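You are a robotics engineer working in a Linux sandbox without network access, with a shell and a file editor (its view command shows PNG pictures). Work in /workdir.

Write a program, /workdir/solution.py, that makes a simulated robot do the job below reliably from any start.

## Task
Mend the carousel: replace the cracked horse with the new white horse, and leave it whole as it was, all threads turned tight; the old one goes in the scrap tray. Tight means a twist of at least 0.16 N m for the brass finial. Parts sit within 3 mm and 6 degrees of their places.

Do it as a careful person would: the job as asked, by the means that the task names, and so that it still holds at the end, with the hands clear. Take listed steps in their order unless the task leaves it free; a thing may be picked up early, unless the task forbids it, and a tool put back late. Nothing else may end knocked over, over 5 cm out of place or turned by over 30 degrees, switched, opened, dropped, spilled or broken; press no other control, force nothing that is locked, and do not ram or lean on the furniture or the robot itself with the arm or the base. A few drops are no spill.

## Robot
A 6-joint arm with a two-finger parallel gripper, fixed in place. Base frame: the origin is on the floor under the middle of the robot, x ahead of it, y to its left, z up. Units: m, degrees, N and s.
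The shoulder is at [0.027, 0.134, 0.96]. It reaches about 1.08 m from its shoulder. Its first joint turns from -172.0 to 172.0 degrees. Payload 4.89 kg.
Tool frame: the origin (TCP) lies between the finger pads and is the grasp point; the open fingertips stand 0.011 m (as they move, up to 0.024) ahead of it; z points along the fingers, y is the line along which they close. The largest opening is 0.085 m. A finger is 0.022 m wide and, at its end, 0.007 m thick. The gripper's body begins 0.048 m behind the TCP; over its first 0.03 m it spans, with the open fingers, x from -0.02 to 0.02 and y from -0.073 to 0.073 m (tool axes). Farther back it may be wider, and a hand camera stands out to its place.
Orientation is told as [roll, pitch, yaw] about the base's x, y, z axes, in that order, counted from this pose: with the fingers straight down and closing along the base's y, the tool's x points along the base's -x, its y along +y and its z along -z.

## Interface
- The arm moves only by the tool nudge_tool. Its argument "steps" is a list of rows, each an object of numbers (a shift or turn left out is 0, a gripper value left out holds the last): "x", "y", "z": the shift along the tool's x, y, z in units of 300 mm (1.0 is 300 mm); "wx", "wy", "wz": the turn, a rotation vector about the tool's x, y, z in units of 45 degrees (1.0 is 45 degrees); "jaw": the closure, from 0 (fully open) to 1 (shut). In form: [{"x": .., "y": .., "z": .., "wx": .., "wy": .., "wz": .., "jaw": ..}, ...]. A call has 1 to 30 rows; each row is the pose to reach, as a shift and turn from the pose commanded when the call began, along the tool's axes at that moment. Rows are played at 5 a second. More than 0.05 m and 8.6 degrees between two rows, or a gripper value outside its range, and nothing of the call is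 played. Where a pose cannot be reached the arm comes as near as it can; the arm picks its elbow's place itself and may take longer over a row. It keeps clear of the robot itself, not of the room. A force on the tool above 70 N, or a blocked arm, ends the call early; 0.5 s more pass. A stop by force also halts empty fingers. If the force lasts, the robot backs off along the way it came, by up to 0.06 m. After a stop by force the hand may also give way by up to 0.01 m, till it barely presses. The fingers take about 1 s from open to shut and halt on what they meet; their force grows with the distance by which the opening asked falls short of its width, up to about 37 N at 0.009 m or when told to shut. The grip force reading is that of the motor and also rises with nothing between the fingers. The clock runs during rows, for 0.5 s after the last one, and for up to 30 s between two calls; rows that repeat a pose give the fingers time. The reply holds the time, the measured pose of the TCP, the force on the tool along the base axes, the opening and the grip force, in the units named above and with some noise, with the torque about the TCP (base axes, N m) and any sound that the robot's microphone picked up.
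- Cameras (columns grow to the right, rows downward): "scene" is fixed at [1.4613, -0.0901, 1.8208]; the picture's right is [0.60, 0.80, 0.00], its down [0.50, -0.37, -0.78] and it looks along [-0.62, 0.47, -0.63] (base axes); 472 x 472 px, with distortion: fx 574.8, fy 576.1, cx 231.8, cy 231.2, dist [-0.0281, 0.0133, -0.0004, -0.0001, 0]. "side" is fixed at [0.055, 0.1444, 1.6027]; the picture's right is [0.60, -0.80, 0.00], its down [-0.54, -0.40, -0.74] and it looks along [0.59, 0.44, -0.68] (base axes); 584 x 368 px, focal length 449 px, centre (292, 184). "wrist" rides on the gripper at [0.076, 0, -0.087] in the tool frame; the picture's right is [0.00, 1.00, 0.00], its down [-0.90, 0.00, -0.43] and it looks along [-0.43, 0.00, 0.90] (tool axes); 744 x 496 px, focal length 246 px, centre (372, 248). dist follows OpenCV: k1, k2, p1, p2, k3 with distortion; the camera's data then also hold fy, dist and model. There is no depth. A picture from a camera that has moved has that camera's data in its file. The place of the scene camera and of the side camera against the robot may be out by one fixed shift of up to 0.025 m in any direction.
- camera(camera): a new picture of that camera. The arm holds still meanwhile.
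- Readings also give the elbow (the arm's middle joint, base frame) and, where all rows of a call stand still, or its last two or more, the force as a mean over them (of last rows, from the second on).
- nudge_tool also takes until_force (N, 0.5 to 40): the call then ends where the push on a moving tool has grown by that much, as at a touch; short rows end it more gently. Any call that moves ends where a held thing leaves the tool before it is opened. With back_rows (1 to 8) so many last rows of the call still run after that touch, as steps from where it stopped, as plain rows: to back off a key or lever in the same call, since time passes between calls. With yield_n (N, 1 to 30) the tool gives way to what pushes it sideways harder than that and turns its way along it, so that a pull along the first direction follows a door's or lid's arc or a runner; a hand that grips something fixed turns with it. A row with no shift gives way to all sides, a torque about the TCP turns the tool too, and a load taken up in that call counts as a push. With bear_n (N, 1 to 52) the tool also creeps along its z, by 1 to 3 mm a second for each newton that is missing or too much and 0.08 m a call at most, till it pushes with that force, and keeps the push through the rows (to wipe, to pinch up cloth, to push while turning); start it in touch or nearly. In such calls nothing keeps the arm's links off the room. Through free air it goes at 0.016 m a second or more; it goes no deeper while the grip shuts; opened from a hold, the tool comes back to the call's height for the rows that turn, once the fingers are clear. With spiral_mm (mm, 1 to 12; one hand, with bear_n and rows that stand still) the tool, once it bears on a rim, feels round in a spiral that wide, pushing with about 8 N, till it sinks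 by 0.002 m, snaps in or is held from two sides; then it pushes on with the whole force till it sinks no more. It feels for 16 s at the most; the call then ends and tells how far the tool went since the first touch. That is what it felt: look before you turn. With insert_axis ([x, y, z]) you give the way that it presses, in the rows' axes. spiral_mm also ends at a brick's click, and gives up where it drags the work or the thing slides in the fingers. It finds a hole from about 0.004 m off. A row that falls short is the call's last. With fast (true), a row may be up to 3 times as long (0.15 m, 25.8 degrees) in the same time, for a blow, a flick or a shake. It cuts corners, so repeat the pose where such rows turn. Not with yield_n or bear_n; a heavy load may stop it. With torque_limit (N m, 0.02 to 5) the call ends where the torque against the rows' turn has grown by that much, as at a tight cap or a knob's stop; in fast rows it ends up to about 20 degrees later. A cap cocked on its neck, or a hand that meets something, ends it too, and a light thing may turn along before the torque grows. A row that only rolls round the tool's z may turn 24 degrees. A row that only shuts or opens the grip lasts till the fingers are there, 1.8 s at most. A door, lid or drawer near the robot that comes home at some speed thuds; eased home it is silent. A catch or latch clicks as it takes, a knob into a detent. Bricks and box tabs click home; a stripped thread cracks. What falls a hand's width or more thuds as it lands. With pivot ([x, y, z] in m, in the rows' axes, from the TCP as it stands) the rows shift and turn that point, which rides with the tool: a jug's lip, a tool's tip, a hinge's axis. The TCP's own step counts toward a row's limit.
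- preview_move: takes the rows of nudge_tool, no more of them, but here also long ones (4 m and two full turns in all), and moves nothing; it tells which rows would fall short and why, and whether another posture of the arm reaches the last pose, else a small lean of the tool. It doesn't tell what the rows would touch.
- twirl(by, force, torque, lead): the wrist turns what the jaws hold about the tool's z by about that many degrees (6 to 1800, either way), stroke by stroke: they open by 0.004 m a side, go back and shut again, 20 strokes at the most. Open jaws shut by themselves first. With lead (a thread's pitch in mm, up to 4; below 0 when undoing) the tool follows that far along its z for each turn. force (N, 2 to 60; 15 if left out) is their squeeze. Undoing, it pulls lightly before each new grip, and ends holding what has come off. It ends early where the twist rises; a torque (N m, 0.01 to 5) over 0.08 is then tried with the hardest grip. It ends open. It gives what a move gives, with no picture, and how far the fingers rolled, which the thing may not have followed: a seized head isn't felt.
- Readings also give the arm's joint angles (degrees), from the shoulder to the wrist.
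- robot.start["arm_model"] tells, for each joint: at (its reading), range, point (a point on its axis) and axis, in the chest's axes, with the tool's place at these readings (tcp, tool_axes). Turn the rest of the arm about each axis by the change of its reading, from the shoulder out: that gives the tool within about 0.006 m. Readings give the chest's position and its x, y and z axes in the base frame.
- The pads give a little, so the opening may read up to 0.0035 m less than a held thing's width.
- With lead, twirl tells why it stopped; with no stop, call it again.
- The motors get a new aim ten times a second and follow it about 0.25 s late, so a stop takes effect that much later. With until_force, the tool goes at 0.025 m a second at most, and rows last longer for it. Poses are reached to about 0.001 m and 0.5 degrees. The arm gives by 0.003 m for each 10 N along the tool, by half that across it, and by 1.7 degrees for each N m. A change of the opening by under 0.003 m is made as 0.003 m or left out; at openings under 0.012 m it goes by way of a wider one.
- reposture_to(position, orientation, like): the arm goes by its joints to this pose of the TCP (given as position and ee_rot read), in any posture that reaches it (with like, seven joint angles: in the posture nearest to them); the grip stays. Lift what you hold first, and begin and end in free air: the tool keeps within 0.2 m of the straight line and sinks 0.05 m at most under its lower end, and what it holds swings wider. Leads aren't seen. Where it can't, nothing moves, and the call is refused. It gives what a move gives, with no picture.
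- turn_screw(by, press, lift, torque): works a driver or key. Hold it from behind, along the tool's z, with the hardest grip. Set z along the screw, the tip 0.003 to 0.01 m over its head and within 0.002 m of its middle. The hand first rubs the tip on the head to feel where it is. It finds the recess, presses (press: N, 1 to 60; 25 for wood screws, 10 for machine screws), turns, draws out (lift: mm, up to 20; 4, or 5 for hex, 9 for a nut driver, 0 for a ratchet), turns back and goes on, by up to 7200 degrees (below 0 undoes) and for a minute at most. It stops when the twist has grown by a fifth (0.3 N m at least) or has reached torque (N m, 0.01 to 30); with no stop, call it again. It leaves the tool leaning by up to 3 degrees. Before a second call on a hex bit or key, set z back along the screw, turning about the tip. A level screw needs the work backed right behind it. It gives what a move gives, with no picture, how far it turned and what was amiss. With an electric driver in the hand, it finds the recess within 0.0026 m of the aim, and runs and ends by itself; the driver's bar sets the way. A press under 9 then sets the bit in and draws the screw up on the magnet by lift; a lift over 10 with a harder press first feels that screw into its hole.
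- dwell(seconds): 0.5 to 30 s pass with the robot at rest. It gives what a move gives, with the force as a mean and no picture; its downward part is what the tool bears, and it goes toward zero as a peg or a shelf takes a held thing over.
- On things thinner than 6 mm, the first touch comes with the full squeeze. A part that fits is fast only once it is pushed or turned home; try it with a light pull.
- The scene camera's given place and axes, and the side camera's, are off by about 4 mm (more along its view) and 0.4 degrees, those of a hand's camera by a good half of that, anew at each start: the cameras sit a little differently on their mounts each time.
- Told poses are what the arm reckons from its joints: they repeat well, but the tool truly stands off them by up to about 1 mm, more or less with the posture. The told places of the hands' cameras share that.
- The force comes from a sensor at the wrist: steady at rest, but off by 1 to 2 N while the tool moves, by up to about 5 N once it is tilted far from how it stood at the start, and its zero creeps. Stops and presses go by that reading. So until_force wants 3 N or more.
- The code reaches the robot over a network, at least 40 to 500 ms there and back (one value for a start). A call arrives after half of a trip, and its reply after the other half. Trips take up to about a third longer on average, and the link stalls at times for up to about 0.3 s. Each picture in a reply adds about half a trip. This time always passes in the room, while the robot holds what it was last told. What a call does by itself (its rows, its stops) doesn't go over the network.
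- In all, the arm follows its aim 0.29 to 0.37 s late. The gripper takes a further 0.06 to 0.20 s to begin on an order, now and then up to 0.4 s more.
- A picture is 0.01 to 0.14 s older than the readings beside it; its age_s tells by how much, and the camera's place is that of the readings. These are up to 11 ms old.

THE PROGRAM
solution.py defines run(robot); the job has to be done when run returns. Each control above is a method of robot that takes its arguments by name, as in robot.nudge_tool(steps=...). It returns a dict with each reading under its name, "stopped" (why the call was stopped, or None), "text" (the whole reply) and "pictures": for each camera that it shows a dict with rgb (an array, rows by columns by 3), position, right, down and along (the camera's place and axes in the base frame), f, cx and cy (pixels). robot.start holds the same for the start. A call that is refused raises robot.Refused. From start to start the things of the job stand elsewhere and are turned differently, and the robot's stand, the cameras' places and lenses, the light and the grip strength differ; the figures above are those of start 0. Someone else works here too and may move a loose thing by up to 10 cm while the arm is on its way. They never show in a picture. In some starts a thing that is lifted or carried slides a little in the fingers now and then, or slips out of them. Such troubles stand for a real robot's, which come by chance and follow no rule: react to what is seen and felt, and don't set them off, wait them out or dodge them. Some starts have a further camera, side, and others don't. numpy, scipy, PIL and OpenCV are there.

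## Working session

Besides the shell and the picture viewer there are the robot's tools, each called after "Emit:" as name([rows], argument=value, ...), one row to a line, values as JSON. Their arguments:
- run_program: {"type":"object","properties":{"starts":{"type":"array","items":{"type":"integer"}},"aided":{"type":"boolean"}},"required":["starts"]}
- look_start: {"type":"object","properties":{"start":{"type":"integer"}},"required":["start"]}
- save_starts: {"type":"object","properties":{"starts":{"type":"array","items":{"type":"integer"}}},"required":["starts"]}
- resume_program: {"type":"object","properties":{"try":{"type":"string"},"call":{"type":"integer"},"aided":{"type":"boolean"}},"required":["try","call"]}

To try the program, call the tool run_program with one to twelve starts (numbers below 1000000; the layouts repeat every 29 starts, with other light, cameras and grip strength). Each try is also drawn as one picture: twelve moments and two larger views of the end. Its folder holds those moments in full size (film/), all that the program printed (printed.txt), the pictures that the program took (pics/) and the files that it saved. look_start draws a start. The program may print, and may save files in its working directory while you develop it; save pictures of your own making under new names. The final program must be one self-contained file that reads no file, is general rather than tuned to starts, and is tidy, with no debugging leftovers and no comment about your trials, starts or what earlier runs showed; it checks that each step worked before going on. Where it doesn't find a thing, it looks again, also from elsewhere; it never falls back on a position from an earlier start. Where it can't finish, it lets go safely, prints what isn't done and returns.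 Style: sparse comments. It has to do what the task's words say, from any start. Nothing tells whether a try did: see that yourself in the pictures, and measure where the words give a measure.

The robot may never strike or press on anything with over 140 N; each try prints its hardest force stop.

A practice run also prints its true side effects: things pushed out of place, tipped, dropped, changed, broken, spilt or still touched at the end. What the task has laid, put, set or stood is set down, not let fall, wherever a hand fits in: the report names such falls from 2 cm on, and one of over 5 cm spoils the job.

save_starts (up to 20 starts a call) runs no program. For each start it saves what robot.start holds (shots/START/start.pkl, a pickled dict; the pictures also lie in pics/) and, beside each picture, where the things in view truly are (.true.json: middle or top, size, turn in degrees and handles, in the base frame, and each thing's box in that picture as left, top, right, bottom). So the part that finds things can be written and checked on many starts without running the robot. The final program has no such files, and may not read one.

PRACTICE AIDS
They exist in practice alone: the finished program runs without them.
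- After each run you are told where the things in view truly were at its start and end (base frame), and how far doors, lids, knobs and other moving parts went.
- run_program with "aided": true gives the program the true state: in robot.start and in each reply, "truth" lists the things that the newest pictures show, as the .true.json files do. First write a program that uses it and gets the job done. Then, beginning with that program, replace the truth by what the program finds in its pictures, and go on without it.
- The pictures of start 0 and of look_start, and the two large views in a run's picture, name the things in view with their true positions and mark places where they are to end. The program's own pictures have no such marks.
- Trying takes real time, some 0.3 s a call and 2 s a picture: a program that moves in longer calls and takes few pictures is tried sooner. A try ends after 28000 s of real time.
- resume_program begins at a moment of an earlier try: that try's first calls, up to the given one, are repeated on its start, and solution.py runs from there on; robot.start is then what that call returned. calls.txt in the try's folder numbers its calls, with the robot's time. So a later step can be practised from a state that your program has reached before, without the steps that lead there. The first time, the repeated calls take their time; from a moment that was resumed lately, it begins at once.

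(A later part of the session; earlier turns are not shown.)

```bash
cd /workdir; mkdir -p dev; cat > dev/summ.py <<'E'
import pickle,json,numpy as np,glob
for i in range(29):
    s=pickle.load(open(f'shots/{i}/start.pkl','rb'))
    th={}
    for f in glob.glob(f'shots/{i}/pics/*.true.json'):
        for t in json.load(open(f))['things']:
            th[(t['name'],tuple(t.get('centre',t.get('top'))))]=t
    print('==',i,s['position'],s['ee_rot'],s['joint angles'],s['chest position'],list(s['pictures']), s['arm_model']['point'][1])
    for k,t in sorted(th.items()): print('   ',k,t['size'],t['yaw'],t.get('foot_top_z'))
E
python3 dev/summ.py
```

```text
== 0 [0.4167, 0.2269, 1.2577] [0.0, -0.2, 0.0] [14.0, -9.8, 0.0, 81.9, 72.2, 90.0, 13.9] [-0.0001, -0.0002, 0.9601] ['scene', 'wrist', 'side'] [0.0267, 0.1339, 0.0]
    ('brass finial', (0.573, 0.685, 1.004)) [0.025, 0.025, 0.03] -23.0 [0.989, 1.019]
    ('carousel base', (0.573, 0.685, 0.899)) [0.15, 0.15, 0.198] -23.0 [0.8, 0.998]
    ('cracked horse', (0.554, 0.639, 0.891)) [0.06, 0.015, 0.101] -23.0 [0.841, 0.942]
    ('scrap tray', (0.355, 0.565, 0.804)) [0.164, 0.164] 0.0 None
    ('striped canopy', (0.573, 0.685, 0.961)) [0.149, 0.149, 0.055] -23.0 [0.934, 0.989]
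    ('white horse', (0.526, 0.704, 0.891)) [0.06, 0.015, 0.101] -113.0 [0.841, 0.942]
    ('white horse', (0.592, 0.731, 0.891)) [0.06, 0.015, 0.101] 157.0 [0.841, 0.942]
    ('white horse', (0.619, 0.666, 0.891)) [0.06, 0.015, 0.101] 67.0 [0.841, 0.942]
    ('white horse', (0.722, 0.509, 0.855)) [0.06, 0.015, 0.101] -32.0 [0.805, 0.906]
== 1 [0.3753, 0.263, 1.1841] [0.0, 0.0, 0.0] [20.8, -13.7, 0.0, 95.9, 82.3, 90.0, 20.8] [-0.0, 0.0, 0.9599] ['scene', 'wrist', 'side'] [0.011, 0.129, 0.0]
    ('brass finial', (0.474, 0.638, 1.004)) [0.025, 0.025, 0.03] 10.0 [0.989, 1.019]
    ('carousel base', (0.474, 0.638, 0.899)) [0.15, 0.15, 0.198] 10.0 [0.8, 0.998]
    ('cracked horse', (0.483, 0.589, 0.891)) [0.06, 0.015, 0.101] 10.0 [0.841, 0.942]
    ('scrap tray', (0.255, 0.565, 0.804)) [0.164, 0.164] 0.0 None
    ('striped canopy', (0.474, 0.638, 0.961)) [0.149, 0.149, 0.055] 10.0 [0.934, 0.989]
    ('white horse', (0.425, 0.628, 0.891)) [0.06, 0.015, 0.101] -80.0 [0.841, 0.942]
    ('white horse', (0.465, 0.687, 0.891)) [0.06, 0.015, 0.101] -170.0 [0.841, 0.942]
    ('white horse', (0.523, 0.647, 0.891)) [0.06, 0.015, 0.101] 100.0 [0.841, 0.942]
    ('white horse', (0.664, 0.503, 0.855)) [0.06, 0.015, 0.101] 13.0 [0.805, 0.906]
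== 2 [0.1212, 0.4585, 1.2251] [0.0, 0.0, 0.0] [65.5, -5.4, 0.0, 83.0, 77.6, 90.0, 65.5] [-0.0001, -0.0001, 0.96] ['scene', 'wrist', 'side'] [-0.0656, 0.0572, 0.0]
    ('brass finial', (0.567, 0.539, 1.004)) [0.025, 0.025, 0.03] 7.0 [0.989, 1.019]
    ('carousel base', (0.567, 0.539, 0.899)) [0.15, 0.15, 0.198] 7.0 [0.8, 0.998]
    ('cracked horse', (0.574, 0.49, 0.891)) [0.06, 0.015, 0.101] 7.0 [0.841, 0.942]
    ('scrap tray', (0.355, 0.515, 0.804)) [0.164, 0.164] 0.0 None
    ('striped canopy', (0.567, 0.539, 0.961)) [0.149, 0.149, 0.055] 7.0 [0.934, 0.989]
    ('tissue box', (0.098, 0.579, 0.836)) [0.232, 0.118, 0.072] 18.0 [0.8, 0.872]
    ('white horse', (0.517, 0.532, 0.891)) [0.06, 0.015, 0.101] -83.0 [0.841, 0.942]
    ('white horse', (0.56, 0.589, 0.891)) [0.06, 0.015, 0.101] -173.0 [0.841, 0.942]
    ('white horse', (0.616, 0.546, 0.891)) [0.06, 0.015, 0.101] 97.0 [0.841, 0.942]
    ('white horse', (0.73, 0.474, 0.855)) [0.06, 0.015, 0.101] 33.0 [0.805, 0.906]
== 3 [0.3867, 0.3942, 1.2126] [0.0, 0.0, 0.0] [35.2, 1.1, 0.0, 78.6, 79.8, 90.0, 35.2] [-0.0, 0.0, 0.9601] ['scene', 'wrist', 'side'] [-0.0195, 0.1128, 0.0]
    ('brass finial', (0.535, 0.653, 1.004)) [0.025, 0.025, 0.03] -1.0 [0.989, 1.019]
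    ('carousel base', (0.535, 0.653, 0.899)) [0.15, 0.15, 0.198] -1.0 [0.8, 0.998]
    ('cracked horse', (0.535, 0.603, 0.891)) [0.06, 0.015, 0.101] -1.0 [0.841, 0.942]
    ('scrap tray', (0.305, 0.665, 0.804)) [0.164, 0.164] 0.0 None
    ('striped canopy', (0.535, 0.653, 0.961)) [0.149, 0.149, 0.055] -1.0 [0.934, 0.989]
    ('white horse', (0.485, 0.653, 0.891)) [0.06, 0.015, 0.101] -91.0 [0.841, 0.942]
    ('white horse', (0.585, 0.653, 0.891)) [0.06, 0.015, 0.101] 89.0 [0.841, 0.942]
    ('white horse', (0.747, 0.613, 0.855)) [0.06, 0.015, 0.101] -30.0 [0.805, 0.906]
== 4 [0.3188, 0.2211, 1.2577] [0.0, 0.1, 0.0] [17.3, -20.9, 0.0, 89.6, 68.6, 90.0, 17.4] [0.0, -0.0001, 0.9598] ['scene', 'wrist', 'side'] [0.0189, 0.1317, 0.0]
    ('brass finial', (0.56, 0.641, 1.004)) [0.025, 0.025, 0.03] -15.0 [0.989, 1.019]
    ('carousel base', (0.56, 0.641, 0.899)) [0.15, 0.15, 0.198] -15.0 [0.8, 0.998]
    ('cracked horse', (0.549, 0.592, 0.891)) [0.06, 0.015, 0.101] -15.0 [0.841, 0.942]
    ('scrap tray', (0.355, 0.615, 0.804)) [0.164, 0.164] 0.0 None
    ('striped canopy', (0.56, 0.641, 0.961)) [0.149, 0.149, 0.055] -15.0 [0.934, 0.989]
    ('white horse', (0.512, 0.653, 0.891)) [0.06, 0.015, 0.101] -105.0 [0.841, 0.942]
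    ('white horse', (0.609, 0.629, 0.891)) [0.06, 0.015, 0.101] 75.0 [0.841, 0.942]
    ('white horse', (0.738, 0.576, 0.855)) [0.06, 0.015, 0.101] -24.0 [0.805, 0.906]
== 5 [0.2336, 0.4129, 1.2451] [-0.1, 0.1, 0.0] [49.8, -6.7, 0.0, 81.1, 74.2, 90.0, 49.8] [0.0, 0.0001, 0.9599] ['scene', 'wrist', 'side'] [-0.0454, 0.0891, 0.0]
    ('brass finial', (0.47, 0.58, 1.004)) [0.025, 0.025, 0.03] 9.0 [0.989, 1.019]
    ('carousel base', (0.47, 0.58, 0.899)) [0.15, 0.15, 0.198] 9.0 [0.8, 0.998]
    ('cracked horse', (0.478, 0.53, 0.891)) [0.06, 0.015, 0.101] 9.0 [0.841, 0.942]
    ('scrap tray', (0.255, 0.565, 0.804)) [0.164, 0.164] 0.0 None
    ('striped canopy', (0.47, 0.58, 0.961)) [0.149, 0.149, 0.055] 9.0 [0.934, 0.989]
    ('white horse', (0.42, 0.571, 0.891)) [0.06, 0.015, 0.101] -81.0 [0.841, 0.942]
    ('white horse', (0.461, 0.629, 0.891)) [0.06, 0.015, 0.101] -171.0 [0.841, 0.942]
    ('white horse', (0.519, 0.588, 0.891)) [0.06, 0.015, 0.101] 99.0 [0.841, 0.942]
    ('white horse', (0.62, 0.542, 0.855)) [0.06, 0.015, 0.101] -11.0 [0.805, 0.906]
== 6 [0.467, 0.0824, 1.2582] [0.0, 0.0, -0.1] [-7.4, -10.7, 0.0, 82.5, 71.7, 90.0, -7.3] [-0.0, 0.0001, 0.96] ['scene', 'wrist', 'side'] [0.0777, 0.1369, 0.0]
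    ('brass finial', (0.56, 0.669, 1.004)) [0.025, 0.025, 0.03] 21.0 [0.989, 1.019]
    ('carousel base', (0.56, 0.669, 0.899)) [0.15, 0.15, 0.198] 21.0 [0.8, 0.998]
    ('cracked horse', (0.579, 0.622, 0.891)) [0.06, 0.015, 0.101] 21.0 [0.841, 0.942]
    ('scrap tray', (0.355, 0.565, 0.804)) [0.164, 0.164] 0.0 None
    ('striped canopy', (0.56, 0.669, 0.961)) [0.149, 0.149, 0.055] 21.0 [0.934, 0.989]
    ('white horse', (0.514, 0.65, 0.891)) [0.06, 0.015, 0.101] -69.0 [0.841, 0.942]
    ('white horse', (0.541, 0.715, 0.891)) [0.06, 0.015, 0.101] -159.0 [0.841, 0.942]
    ('white horse', (0.607, 0.688, 0.891)) [0.06, 0.015, 0.101] 111.0 [0.841, 0.942]
    ('white horse', (0.628, 0.486, 0.855)) [0.06, 0.015, 0.101] 3.0 [0.805, 0.906]
== 7 [0.4289, 0.2027, 1.2589] [0.0, -0.1, -0.1] [10.2, -10.0, 0.0, 81.8, 71.9, 90.0, 10.3] [-0.0001, 0.0, 0.9601] ['scene', 'wrist', 'side'] [0.0354, 0.1358, 0.0]
    ('brass finial', (0.59, 0.6, 1.004)) [0.025, 0.025, 0.03] 8.0 [0.989, 1.019]
    ('carousel base', (0.59, 0.6, 0.899)) [0.15, 0.15, 0.198] 8.0 [0.8, 0.998]
    ('cracked horse', (0.598, 0.55, 0.891)) [0.06, 0.015, 0.101] 8.0 [0.841, 0.942]
    ('scrap tray', (0.355, 0.615, 0.804)) [0.164, 0.164] 0.0 None
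    ('striped canopy', (0.59, 0.6, 0.961)) [0.149, 0.149, 0.055] 8.0 [0.934, 0.989]
    ('white horse', (0.54, 0.592, 0.891)) [0.06, 0.015, 0.101] -82.0 [0.841, 0.942]
    ('white horse', (0.581, 0.649, 0.891)) [0.06, 0.015, 0.101] -172.0 [0.841, 0.942]
    ('white horse', (0.639, 0.608, 0.891)) [0.06, 0.015, 0.101] 98.0 [0.841, 0.942]
    ('white horse', (0.781, 0.551, 0.855)) [0.06, 0.015, 0.101] -25.0 [0.805, 0.906]
== 8 [0.1069, 0.5046, 1.1683] [0.1, 0.0, -0.1] [69.4, -0.4, 0.0, 86.7, 86.4, 90.0, 69.4] [0.0, -0.0, 0.9602] ['scene', 'wrist', 'side'] [-0.0691, 0.0486, 0.0]
    ('brass finial', (0.514, 0.636, 1.004)) [0.025, 0.025, 0.03] -19.0 [0.989, 1.019]
    ('carousel base', (0.514, 0.636, 0.899)) [0.15, 0.15, 0.198] -19.0 [0.8, 0.998]
    ('cracked horse', (0.499, 0.589, 0.891)) [0.06, 0.015, 0.101] -19.0 [0.841, 0.942]
    ('scrap tray', (0.305, 0.515, 0.804)) [0.164, 0.164] 0.0 None
    ('scrap tray', (0.305, 0.515, 0.817)) [0.17, 0.17, 0.035] 0.0 [0.8, 0.835]
    ('striped canopy', (0.514, 0.636, 0.961)) [0.149, 0.149, 0.055] -19.0 [0.934, 0.989]
    ('tissue box', (0.049, 0.579, 0.836)) [0.232, 0.118, 0.072] 18.0 [0.8, 0.872]
    ('white horse', (0.466, 0.651, 0.891)) [0.06, 0.015, 0.101] -109.0 [0.841, 0.942]
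    ('white horse', (0.528, 0.684, 0.891)) [0.06, 0.015, 0.101] 161.0 [0.841, 0.942]
    ('white horse', (0.561, 0.621, 0.891)) [0.06, 0.015, 0.101] 71.0 [0.841, 0.942]
    ('white horse', (0.69, 0.474, 0.855)) [0.06, 0.015, 0.101] -3.0 [0.805, 0.906]
== 9 [0.4341, 0.0965, 1.2317] [0.0, 0.0, -0.2] [-5.8, -15.7, 0.0, 90.3, 74.6, 90.0, -5.6] [0.0001, -0.0, 0.9599] ['scene', 'wrist', 'side'] [0.0739, 0.1373, 0.0]
    ('brass finial', (0.522, 0.709, 1.004)) [0.025, 0.025, 0.03] 23.0 [0.989, 1.019]
    ('carousel base', (0.522, 0.709, 0.899)) [0.15, 0.15, 0.198] 23.0 [0.8, 0.998]
    ('cracked horse', (0.542, 0.664, 0.891)) [0.06, 0.015, 0.101] 23.0 [0.841, 0.942]
    ('scrap tray', (0.305, 0.715, 0.804)) [0.164, 0.164] 0.0 None
    ('striped canopy', (0.522, 0.709, 0.961)) [0.149, 0.149, 0.055] 23.0 [0.934, 0.989]
    ('white horse', (0.476, 0.689, 0.891)) [0.06, 0.015, 0.101] -67.0 [0.841, 0.942]
    ('white horse', (0.568, 0.73, 0.891)) [0.06, 0.015, 0.101] 113.0 [0.841, 0.942]
    ('white horse', (0.74, 0.655, 0.855)) [0.06, 0.015, 0.101] -22.0 [0.805, 0.906]
== 10 [0.2676, 0.3658, 1.1944] [0.0, 0.0, 0.0] [41.8, -12.0, 0.0, 93.1, 81.1, 90.0, 41.8] [-0.0, -0.0001, 0.9599] ['scene', 'wrist', 'side'] [-0.0321, 0.1028, 0.0]
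    ('brass finial', (0.475, 0.674, 1.004)) [0.025, 0.025, 0.03] 20.0 [0.989, 1.019]
    ('carousel base', (0.475, 0.674, 0.899)) [0.15, 0.15, 0.198] 20.0 [0.8, 0.998]
    ('cracked horse', (0.493, 0.627, 0.891)) [0.06, 0.015, 0.101] 20.0 [0.841, 0.942]
    ('scrap tray', (0.255, 0.665, 0.804)) [0.164, 0.164] 0.0 None
    ('striped canopy', (0.475, 0.674, 0.961)) [0.149, 0.149, 0.055] 20.0 [0.934, 0.989]
    ('white horse', (0.428, 0.656, 0.891)) [0.06, 0.015, 0.101] -70.0 [0.841, 0.942]
    ('white horse', (0.457, 0.72, 0.891)) [0.06, 0.015, 0.101] -160.0 [0.841, 0.942]
    ('white horse', (0.522, 0.692, 0.891)) [0.06, 0.015, 0.101] 110.0 [0.841, 0.942]
    ('white horse', (0.649, 0.604, 0.855)) [0.06, 0.015, 0.101] -34.0 [0.805, 0.906]
== 11 [0.2192, 0.3966, 1.1796] [0.1, -0.1, 0.0] [49.9, -11.4, 0.0, 94.8, 83.6, 90.1, 49.9] [0.0001, 0.0001, 0.96] ['scene', 'wrist', 'side'] [-0.0456, 0.0889, 0.0]
    ('brass finial', (0.477, 0.629, 1.004)) [0.025, 0.025, 0.03] -10.0 [0.989, 1.019]
    ('carousel base', (0.477, 0.629, 0.899)) [0.15, 0.15, 0.198] -10.0 [0.8, 0.998]
    ('cracked horse', (0.469, 0.58, 0.891)) [0.06, 0.015, 0.101] -10.0 [0.841, 0.942]
    ('scrap tray', (0.255, 0.615, 0.804)) [0.164, 0.164] 0.0 None
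    ('scrap tray', (0.255, 0.615, 0.817)) [0.17, 0.17, 0.035] 0.0 [0.8, 0.835]
    ('striped canopy', (0.477, 0.629, 0.961)) [0.149, 0.149, 0.055] -10.0 [0.934, 0.989]
    ('white horse', (0.427, 0.637, 0.891)) [0.06, 0.015, 0.101] -100.0 [0.841, 0.942]
    ('white horse', (0.484, 0.679, 0.891)) [0.06, 0.015, 0.101] 170.0 [0.841, 0.942]
    ('white horse', (0.526, 0.622, 0.891)) [0.06, 0.015, 0.101] 80.0 [0.841, 0.942]
    ('white horse', (0.655, 0.584, 0.855)) [0.06, 0.015, 0.101] -24.0 [0.805, 0.906]
== 12 [0.3178, 0.4164, 1.1986] [0.0, 0.0, 0.0] [42.4, -2.3, 0.0, 84.1, 81.8, 90.0, 42.4] [0.0, -0.0, 0.96] ['scene', 'wrist', 'side'] [-0.033, 0.1019, 0.0]
    ('brass finial', (0.475, 0.643, 1.004)) [0.025, 0.025, 0.03] 13.0 [0.989, 1.019]
    ('carousel base', (0.475, 0.643, 0.899)) [0.15, 0.15, 0.198] 13.0 [0.8, 0.998]
    ('cracked horse', (0.487, 0.595, 0.891)) [0.06, 0.015, 0.101] 13.0 [0.841, 0.942]
    ('scrap tray', (0.255, 0.565, 0.804)) [0.164, 0.164] 0.0 None
    ('scrap tray', (0.255, 0.565, 0.817)) [0.17, 0.17, 0.035] 0.0 [0.8, 0.835]
    ('striped canopy', (0.475, 0.643, 0.961)) [0.149, 0.149, 0.055] 13.0 [0.934, 0.989]
    ('white horse', (0.426, 0.631, 0.891)) [0.06, 0.015, 0.101] -77.0 [0.841, 0.942]
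    ('white horse', (0.523, 0.655, 0.891)) [0.06, 0.015, 0.101] 103.0 [0.841, 0.942]
    ('white horse', (0.677, 0.521, 0.855)) [0.06, 0.015, 0.101] 18.0 [0.805, 0.906]
== 13 [0.4428, 0.1714, 1.2656] [-0.1, 0.0, -0.1] [5.6, -9.8, 0.0, 80.6, 70.8, 90.1, 5.7] [-0.0003, 0.0002, 0.9601] ['scene', 'wrist', 'side'] [0.0466, 0.1373, 0.0]
    ('brass finial', (0.448, 0.727, 1.004)) [0.025, 0.025, 0.03] -7.0 [0.989, 1.019]
    ('carousel base', (0.448, 0.727, 0.899)) [0.15, 0.15, 0.198] -7.0 [0.8, 0.998]
    ('cracked horse', (0.443, 0.677, 0.891)) [0.06, 0.015, 0.101] -7.0 [0.841, 0.942]
    ('scrap tray', (0.255, 0.565, 0.804)) [0.164, 0.164] 0.0 None
    ('striped canopy', (0.448, 0.727, 0.961)) [0.149, 0.149, 0.055] -7.0 [0.934, 0.989]
    ('white horse', (0.399, 0.732, 0.891)) [0.06, 0.015, 0.101] -97.0 [0.841, 0.942]
    ('white horse', (0.498, 0.721, 0.891)) [0.06, 0.015, 0.101] 83.0 [0.841, 0.942]
    ('white horse', (0.651, 0.511, 0.855)) [0.06, 0.015, 0.101] -18.0 [0.805, 0.906]
== 14 [0.4233, 0.2129, 1.2531] [0.0, 0.0, 0.0] [11.9, -10.1, 0.0, 82.8, 72.7, 90.0, 11.9] [0.0001, -0.0, 0.9601] ['scene', 'wrist', 'side'] [0.0316, 0.1351, 0.0]
    ('brass finial', (0.517, 0.594, 1.004)) [0.025, 0.025, 0.03] 4.0 [0.989, 1.019]
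    ('carousel base', (0.517, 0.594, 0.899)) [0.15, 0.15, 0.198] 4.0 [0.8, 0.998]
    ('cracked horse', (0.521, 0.544, 0.891)) [0.06, 0.015, 0.101] 4.0 [0.841, 0.942]
    ('scrap tray', (0.305, 0.615, 0.804)) [0.164, 0.164] 0.0 None
    ('striped canopy', (0.517, 0.594, 0.961)) [0.149, 0.149, 0.055] 4.0 [0.934, 0.989]
    ('white horse', (0.467, 0.59, 0.891)) [0.06, 0.015, 0.101] -86.0 [0.841, 0.942]
    ('white horse', (0.512, 0.644, 0.891)) [0.06, 0.015, 0.101] -176.0 [0.841, 0.942]
    ('white horse', (0.567, 0.598, 0.891)) [0.06, 0.015, 0.101] 94.0 [0.841, 0.942]
    ('white horse', (0.749, 0.622, 0.855)) [0.06, 0.015, 0.101] -5.0 [0.805, 0.906]
== 15 [0.2485, 0.4033, 1.2417] [0.0, 0.0, 0.1] [47.4, -7.2, 0.0, 82.1, 74.8, 90.0, 47.4] [0.0001, -0.0, 0.9599] ['scene', 'wrist', 'side'] [-0.0416, 0.0934, 0.0]
    ('brass finial', (0.424, 0.555, 1.004)) [0.025, 0.025, 0.03] 14.0 [0.989, 1.019]
    ('carousel base', (0.424, 0.555, 0.899)) [0.15, 0.15, 0.198] 14.0 [0.8, 0.998]
    ('cracked horse', (0.437, 0.507, 0.891)) [0.06, 0.015, 0.101] 14.0 [0.841, 0.942]
    ('scrap tray', (0.205, 0.565, 0.804)) [0.164, 0.164] 0.0 None
    ('striped canopy', (0.424, 0.555, 0.961)) [0.149, 0.149, 0.055] 14.0 [0.934, 0.989]
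    ('white horse', (0.376, 0.542, 0.891)) [0.06, 0.015, 0.101] -76.0 [0.841, 0.942]
    ('white horse', (0.411, 0.603, 0.891)) [0.06, 0.015, 0.101] -166.0 [0.841, 0.942]
    ('white horse', (0.472, 0.568, 0.891)) [0.06, 0.015, 0.101] 104.0 [0.841, 0.942]
    ('white horse', (0.591, 0.492, 0.855)) [0.06, 0.015, 0.101] 2.0 [0.805, 0.906]
== 16 [0.5313, 0.0117, 1.1677] [0.0, 0.0, 0.0] [-15.1, -5.3, 0.0, 91.4, 86.1, 90.0, -15.1] [-0.0, 0.0001, 0.96] ['scene', 'wrist', 'side'] [0.0959, 0.1333, 0.0]
    ('brass finial', (0.617, 0.605, 1.004)) [0.025, 0.025, 0.03] 4.0 [0.989, 1.019]
    ('carousel base', (0.617, 0.605, 0.899)) [0.15, 0.15, 0.198] 4.0 [0.8, 0.998]
    ('cracked horse', (0.621, 0.555, 0.891)) [0.06, 0.015, 0.101] 4.0 [0.841, 0.942]
    ('scrap tray', (0.405, 0.615, 0.804)) [0.164, 0.164] 0.0 None
    ('striped canopy', (0.617, 0.605, 0.961)) [0.149, 0.149, 0.055] 4.0 [0.934, 0.989]
    ('white horse', (0.567, 0.601, 0.891)) [0.06, 0.015, 0.101] -86.0 [0.841, 0.942]
    ('white horse', (0.613, 0.655, 0.891)) [0.06, 0.015, 0.101] -176.0 [0.841, 0.942]
    ('white horse', (0.667, 0.609, 0.891)) [0.06, 0.015, 0.101] 94.0 [0.841, 0.942]
    ('white horse', (0.813, 0.544, 0.855)) [0.06, 0.015, 0.101] -10.0 [0.805, 0.906]
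== 17 [0.252, 0.3995, 1.1922] [0.1, -0.1, 0.0] [46.8, -8.9, 0.0, 91.0, 82.2, 90.0, 46.8] [-0.0001, -0.0, 0.9599] ['scene', 'wrist', 'side'] [-0.0406, 0.0945, 0.0]
    ('brass finial', (0.462, 0.596, 1.004)) [0.025, 0.025, 0.03] -19.0 [0.989, 1.019]
    ('carousel base', (0.462, 0.596, 0.899)) [0.15, 0.15, 0.198] -19.0 [0.8, 0.998]
    ('cracked horse', (0.446, 0.549, 0.891)) [0.06, 0.015, 0.101] -19.0 [0.841, 0.942]
    ('scrap tray', (0.255, 0.615, 0.804)) [0.164, 0.164] 0.0 None
    ('scrap tray', (0.255, 0.615, 0.817)) [0.17, 0.17, 0.035] 0.0 [0.8, 0.835]
    ('striped canopy', (0.462, 0.596, 0.961)) [0.149, 0.149, 0.055] -19.0 [0.934, 0.989]
    ('white horse', (0.414, 0.612, 0.891)) [0.06, 0.015, 0.101] -109.0 [0.841, 0.942]
    ('white horse', (0.478, 0.644, 0.891)) [0.06, 0.015, 0.101] 161.0 [0.841, 0.942]
    ('white horse', (0.509, 0.581, 0.891)) [0.06, 0.015, 0.101] 71.0 [0.841, 0.942]
    ('white horse', (0.704, 0.581, 0.855)) [0.06, 0.015, 0.101] -3.0 [0.805, 0.906]
== 18 [0.2052, 0.4276, 1.2487] [0.0, 0.0, 0.0] [54.0, -6.2, 0.0, 80.2, 74.0, 90.0, 53.9] [0.0001, -0.0001, 0.96] ['scene', 'wrist', 'side'] [-0.0516, 0.0812, 0.0]
    ('brass finial', (0.458, 0.594, 1.004)) [0.025, 0.025, 0.03] 5.0 [0.989, 1.019]
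    ('carousel base', (0.458, 0.594, 0.899)) [0.15, 0.15, 0.198] 5.0 [0.8, 0.998]
    ('cracked horse', (0.464, 0.544, 0.891)) [0.06, 0.015, 0.101] 5.0 [0.841, 0.942]
    ('scrap tray', (0.255, 0.565, 0.804)) [0.164, 0.164] 0.0 None
    ('striped canopy', (0.458, 0.594, 0.961)) [0.149, 0.149, 0.055] 5.0 [0.934, 0.989]
    ('white horse', (0.408, 0.588, 0.891)) [0.06, 0.015, 0.101] -85.0 [0.841, 0.942]
    ('white horse', (0.452, 0.644, 0.891)) [0.06, 0.015, 0.101] -175.0 [0.841, 0.942]
    ('white horse', (0.508, 0.6, 0.891)) [0.06, 0.015, 0.101] 95.0 [0.841, 0.942]
    ('white horse', (0.645, 0.502, 0.855)) [0.06, 0.015, 0.101] -30.0 [0.805, 0.906]
== 19 [0.2615, 0.3958, 1.2026] [0.0, 0.0, 0.0] [45.4, -8.6, 0.0, 89.1, 80.5, 90.0, 45.4] [-0.0001, -0.0002, 0.9601] ['scene', 'wrist', 'side'] [-0.0383, 0.0968, 0.0]
    ('brass finial', (0.622, 0.593, 1.004)) [0.025, 0.025, 0.03] -30.0 [0.989, 1.019]
    ('carousel base', (0.622, 0.593, 0.899)) [0.15, 0.15, 0.198] -30.0 [0.8, 0.998]
    ('cracked horse', (0.598, 0.549, 0.891)) [0.06, 0.015, 0.101] -30.0 [0.841, 0.942]
    ('scrap tray', (0.405, 0.515, 0.804)) [0.164, 0.164] 0.0 None
    ('scrap tray', (0.405, 0.515, 0.817)) [0.17, 0.17, 0.035] 0.0 [0.8, 0.835]
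    ('striped canopy', (0.622, 0.593, 0.961)) [0.149, 0.149, 0.055] -30.0 [0.934, 0.989]
    ('tissue box', (0.148, 0.579, 0.836)) [0.232, 0.118, 0.072] 18.0 [0.8, 0.872]
    ('white horse', (0.578, 0.617, 0.891)) [0.06, 0.015, 0.101] -120.0 [0.841, 0.942]
    ('white horse', (0.646, 0.637, 0.891)) [0.06, 0.015, 0.101] 150.0 [0.841, 0.942]
    ('white horse', (0.666, 0.569, 0.891)) [0.06, 0.015, 0.101] 60.0 [0.841, 0.942]
    ('white horse', (0.858, 0.477, 0.855)) [0.06, 0.015, 0.101] -5.0 [0.805, 0.906]
== 20 [0.0935, 0.4651, 1.2369] [-0.1, 0.0, 0.0] [69.2, -4.5, 0.0, 80.4, 75.8, 90.0, 69.2] [-0.0001, 0.0002, 0.9601] ['scene', 'wrist', 'side'] [-0.069, 0.049, 0.0]
    ('brass finial', (0.395, 0.759, 1.004)) [0.025, 0.025, 0.03] 7.0 [0.989, 1.019]
    ('carousel base', (0.395, 0.759, 0.899)) [0.15, 0.15, 0.198] 7.0 [0.8, 0.998]
    ('cracked horse', (0.402, 0.71, 0.891)) [0.06, 0.015, 0.101] 7.0 [0.841, 0.942]
    ('scrap tray', (0.205, 0.665, 0.804)) [0.164, 0.164] 0.0 None
    ('striped canopy', (0.395, 0.759, 0.961)) [0.149, 0.149, 0.055] 7.0 [0.934, 0.989]
    ('white horse', (0.346, 0.752, 0.891)) [0.06, 0.015, 0.101] -83.0 [0.841, 0.942]
    ('white horse', (0.445, 0.766, 0.891)) [0.06, 0.015, 0.101] 97.0 [0.841, 0.942]
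    ('white horse', (0.612, 0.623, 0.855)) [0.06, 0.015, 0.101] 0.0 [0.805, 0.906]
== 21 [0.2472, 0.3854, 1.2608] [0.0, 0.0, 0.0] [45.8, -8.9, 0.0, 80.6, 71.8, 90.0, 45.8] [0.0, -0.0, 0.9599] ['scene', 'wrist', 'side'] [-0.039, 0.0961, 0.0]
    ('brass finial', (0.514, 0.625, 1.004)) [0.025, 0.025, 0.03] 42.0 [0.989, 1.019]
    ('carousel base', (0.514, 0.625, 0.899)) [0.15, 0.15, 0.198] 42.0 [0.8, 0.998]
    ('cracked horse', (0.548, 0.589, 0.891)) [0.06, 0.015, 0.101] 42.0 [0.841, 0.942]
    ('scrap tray', (0.305, 0.565, 0.804)) [0.164, 0.164] 0.0 None
    ('striped canopy', (0.514, 0.625, 0.961)) [0.149, 0.149, 0.055] 42.0 [0.934, 0.989]
    ('white horse', (0.477, 0.591, 0.891)) [0.06, 0.015, 0.101] -48.0 [0.841, 0.942]
    ('white horse', (0.479, 0.662, 0.891)) [0.06, 0.015, 0.101] -138.0 [0.841, 0.942]
    ('white horse', (0.55, 0.66, 0.891)) [0.06, 0.015, 0.101] 132.0 [0.841, 0.942]
    ('white horse', (0.742, 0.531, 0.855)) [0.06, 0.015, 0.101] -29.0 [0.805, 0.906]
== 22 [0.2789, 0.4864, 1.1662] [0.0, 0.0, 0.0] [51.2, 3.4, 0.0, 83.1, 86.5, 90.0, 51.3] [-0.0002, 0.0001, 0.9599] ['scene', 'wrist', 'side'] [-0.0476, 0.0864, 0.0]
    ('brass finial', (0.614, 0.634, 1.004)) [0.025, 0.025, 0.03] -37.0 [0.989, 1.019]
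    ('carousel base', (0.614, 0.634, 0.899)) [0.15, 0.15, 0.198] -37.0 [0.8, 0.998]
    ('cracked horse', (0.584, 0.593, 0.891)) [0.06, 0.015, 0.101] -37.0 [0.841, 0.942]
    ('scrap tray', (0.405, 0.565, 0.804)) [0.164, 0.164] 0.0 None
    ('scrap tray', (0.405, 0.565, 0.817)) [0.17, 0.17, 0.035] 0.0 [0.8, 0.835]
    ('striped canopy', (0.614, 0.634, 0.961)) [0.149, 0.149, 0.055] -37.0 [0.934, 0.989]
    ('tissue box', (0.149, 0.629, 0.836)) [0.232, 0.118, 0.072] 18.0 [0.8, 0.872]
    ('white horse', (0.574, 0.663, 0.891)) [0.06, 0.015, 0.101] -127.0 [0.841, 0.942]
    ('white horse', (0.643, 0.674, 0.891)) [0.06, 0.015, 0.101] 143.0 [0.841, 0.942]
    ('white horse', (0.654, 0.604, 0.891)) [0.06, 0.015, 0.101] 53.0 [0.841, 0.942]
    ('white horse', (0.81, 0.533, 0.855)) [0.06, 0.015, 0.101] 18.0 [0.805, 0.906]
== 23 [0.3417, 0.3284, 1.2647] [-0.1, 0.1, 0.0] [31.4, -8.0, 0.0, 79.3, 71.1, 90.0, 31.3] [-0.0, -0.0001, 0.96] ['scene', 'wrist', 'side'] [-0.0118, 0.1178, 0.0]
    ('brass finial', (0.561, 0.657, 1.004)) [0.025, 0.025, 0.03] -5.0 [0.989, 1.019]
    ('carousel base', (0.561, 0.657, 0.899)) [0.15, 0.15, 0.198] -5.0 [0.8, 0.998]
    ('cracked horse', (0.557, 0.607, 0.891)) [0.06, 0.015, 0.101] -5.0 [0.841, 0.942]
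    ('scrap tray', (0.355, 0.565, 0.804)) [0.164, 0.164] 0.0 None
    ('striped canopy', (0.561, 0.657, 0.961)) [0.149, 0.149, 0.055] -5.0 [0.934, 0.989]
    ('white horse', (0.511, 0.661, 0.891)) [0.06, 0.015, 0.101] -95.0 [0.841, 0.942]
    ('white horse', (0.61, 0.654, 0.891)) [0.06, 0.015, 0.101] 85.0 [0.841, 0.942]
    ('white horse', (0.697, 0.507, 0.855)) [0.06, 0.015, 0.101] -10.0 [0.805, 0.906]
== 24 [0.3157, 0.3536, 1.2207] [0.0, 0.1, 0.0] [36.2, -9.2, 0.0, 86.9, 77.6, 89.9, 36.2] [-0.0001, -0.0, 0.96] ['scene', 'wrist', 'side'] [-0.0215, 0.1114, 0.0]
    ('brass finial', (0.6, 0.625, 1.004)) [0.025, 0.025, 0.03] 6.0 [0.989, 1.019]
    ('carousel base', (0.6, 0.625, 0.899)) [0.15, 0.15, 0.198] 6.0 [0.8, 0.998]
    ('cracked horse', (0.606, 0.575, 0.891)) [0.06, 0.015, 0.101] 6.0 [0.841, 0.942]
    ('scrap tray', (0.405, 0.615, 0.804)) [0.164, 0.164] 0.0 None
    ('striped canopy', (0.6, 0.625, 0.961)) [0.149, 0.149, 0.055] 6.0 [0.934, 0.989]
    ('white horse', (0.55, 0.619, 0.891)) [0.06, 0.015, 0.101] -84.0 [0.841, 0.942]
    ('white horse', (0.649, 0.631, 0.891)) [0.06, 0.015, 0.101] 96.0 [0.841, 0.942]
    ('white horse', (0.797, 0.559, 0.855)) [0.06, 0.015, 0.101] 28.0 [0.805, 0.906]
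== 25 [0.1803, 0.4397, 1.2496] [0.1, -0.1, 0.1] [57.6, -5.6, 0.0, 79.5, 74.1, 90.0, 57.6] [0.0001, -0.0, 0.96] ['scene', 'wrist', 'side'] [-0.0566, 0.0739, 0.0]
    ('brass finial', (0.516, 0.598, 1.004)) [0.025, 0.025, 0.03] 42.0 [0.989, 1.019]
    ('carousel base', (0.516, 0.598, 0.899)) [0.15, 0.15, 0.198] 42.0 [0.8, 0.998]
    ('cracked horse', (0.55, 0.562, 0.891)) [0.06, 0.015, 0.101] 42.0 [0.841, 0.942]
    ('scrap tray', (0.305, 0.565, 0.804)) [0.164, 0.164] 0.0 None
    ('striped canopy', (0.516, 0.598, 0.961)) [0.149, 0.149, 0.055] 42.0 [0.934, 0.989]
    ('white horse', (0.479, 0.564, 0.891)) [0.06, 0.015, 0.101] -48.0 [0.841, 0.942]
    ('white horse', (0.482, 0.635, 0.891)) [0.06, 0.015, 0.101] -138.0 [0.841, 0.942]
    ('white horse', (0.553, 0.632, 0.891)) [0.06, 0.015, 0.101] 132.0 [0.841, 0.942]
    ('white horse', (0.703, 0.551, 0.855)) [0.06, 0.015, 0.101] -8.0 [0.805, 0.906]
== 26 [0.5412, 0.1263, 1.197] [0.0, 0.0, 0.0] [-0.9, -1.2, 0.0, 83.3, 82.1, 90.0, -0.9] [0.0, 0.0, 0.9602] ['scene', 'wrist', 'side'] [0.0622, 0.138, 0.0]
    ('brass finial', (0.468, 0.673, 1.004)) [0.025, 0.025, 0.03] 0.0 [0.989, 1.019]
    ('carousel base', (0.468, 0.673, 0.899)) [0.15, 0.15, 0.198] 0.0 [0.8, 0.998]
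    ('cracked horse', (0.469, 0.623, 0.891)) [0.06, 0.015, 0.101] 0.0 [0.841, 0.942]
    ('scrap tray', (0.255, 0.665, 0.804)) [0.164, 0.164] 0.0 None
    ('striped canopy', (0.468, 0.673, 0.961)) [0.149, 0.149, 0.055] 0.0 [0.934, 0.989]
    ('white horse', (0.418, 0.672, 0.891)) [0.06, 0.015, 0.101] -90.0 [0.841, 0.942]
    ('white horse', (0.468, 0.723, 0.891)) [0.06, 0.015, 0.101] 180.0 [0.841, 0.942]
    ('white horse', (0.518, 0.674, 0.891)) [0.06, 0.015, 0.101] 90.0 [0.841, 0.942]
    ('white horse', (0.68, 0.614, 0.855)) [0.06, 0.015, 0.101] 14.0 [0.805, 0.906]
== 27 [0.2345, 0.4119, 1.2269] [0.0, 0.0, 0.0] [49.6, -7.5, 0.0, 84.6, 77.1, 90.0, 49.6] [0.0001, 0.0001, 0.96] ['scene', 'wrist', 'side'] [-0.0452, 0.0894, 0.0]
    ('brass finial', (0.464, 0.634, 1.004)) [0.025, 0.025, 0.03] 19.0 [0.989, 1.019]
    ('carousel base', (0.464, 0.634, 0.899)) [0.15, 0.15, 0.198] 19.0 [0.8, 0.998]
    ('cracked horse', (0.481, 0.587, 0.891)) [0.06, 0.015, 0.101] 19.0 [0.841, 0.942]
    ('scrap tray', (0.255, 0.615, 0.804)) [0.164, 0.164] 0.0 None
    ('striped canopy', (0.464, 0.634, 0.961)) [0.149, 0.149, 0.055] 19.0 [0.934, 0.989]
    ('white horse', (0.417, 0.616, 0.891)) [0.06, 0.015, 0.101] -71.0 [0.841, 0.942]
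    ('white horse', (0.447, 0.681, 0.891)) [0.06, 0.015, 0.101] -161.0 [0.841, 0.942]
    ('white horse', (0.511, 0.651, 0.891)) [0.06, 0.015, 0.101] 109.0 [0.841, 0.942]
    ('white horse', (0.651, 0.534, 0.855)) [0.06, 0.015, 0.101] -2.0 [0.805, 0.906]
== 28 [0.3353, 0.1953, 1.2308] [0.1, 0.0, 0.0] [11.9, -22.6, 0.0, 94.8, 72.1, 89.9, 11.9] [-0.0001, -0.0001, 0.9602] ['scene', 'wrist', 'side'] [0.0315, 0.135, 0.0]
    ('brass finial', (0.538, 0.506, 1.004)) [0.025, 0.025, 0.03] 2.0 [0.989, 1.019]
    ('carousel base', (0.538, 0.506, 0.899)) [0.15, 0.15, 0.198] 2.0 [0.8, 0.998]
    ('cracked horse', (0.541, 0.456, 0.891)) [0.06, 0.015, 0.101] 2.0 [0.841, 0.942]
    ('scrap tray', (0.355, 0.515, 0.804)) [0.164, 0.164] 0.0 None
    ('striped canopy', (0.538, 0.506, 0.961)) [0.149, 0.149, 0.055] 2.0 [0.934, 0.989]
    ('white horse', (0.488, 0.502, 0.891)) [0.06, 0.015, 0.101] -88.0 [0.841, 0.942]
    ('white horse', (0.588, 0.509, 0.891)) [0.06, 0.015, 0.101] 92.0 [0.841, 0.942]
    ('white horse', (0.712, 0.447, 0.855)) [0.06, 0.015, 0.101] 19.0 [0.805, 0.906]
```

```bash
cd /workdir; cat > dev/mont.py <<'E'
import cv2,numpy as np,sys
def mont(ims,cols,sz=None):
    if sz is None: sz=(max(i.shape[1] for i in ims),max(i.shape[0] for i in ims))
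    rows=(len(ims)+cols-1)//cols
    o=np.zeros((rows*sz[1],cols*sz[0],3),np.uint8)
    for k,i in enumerate(ims):
        s=min(sz[0]/i.shape[1],sz[1]/i.shape[0])
        j=cv2.resize(i,(int(i.shape[1]*s),int(i.shape[0]*s)),interpolation=cv2.INTER_AREA if s<1 else cv2.INTER_CUBIC) if s!=1 else i
        o[k//cols*sz[1]:k//cols*sz[1]+j.shape[0],k%cols*sz[0]:k%cols*sz[0]+j.shape[1]]=j
    return o
E
python3 -c "
import sys;sys.path.insert(0,'dev')
from mont import *
cv2.imwrite('dev/m1.png',mont([cv2.imread(f'shots/{i}/pics/000_scene.png') for i in range(12)],4))
cv2.imwrite('dev/m2.png',mont([cv2.imread(f'shots/{i}/pics/000_scene.png') for i in range(12,29)],5,(400,400)))
a=cv2.imread('shots/0/pics/000_scene.png')[160:420,215:472]
cv2.imwrite('dev/m3.png',cv2.resize(a,None,fx=4,fy=4,interpolation=cv2.INTER_CUBIC))
"
```

```text
(no output)
```

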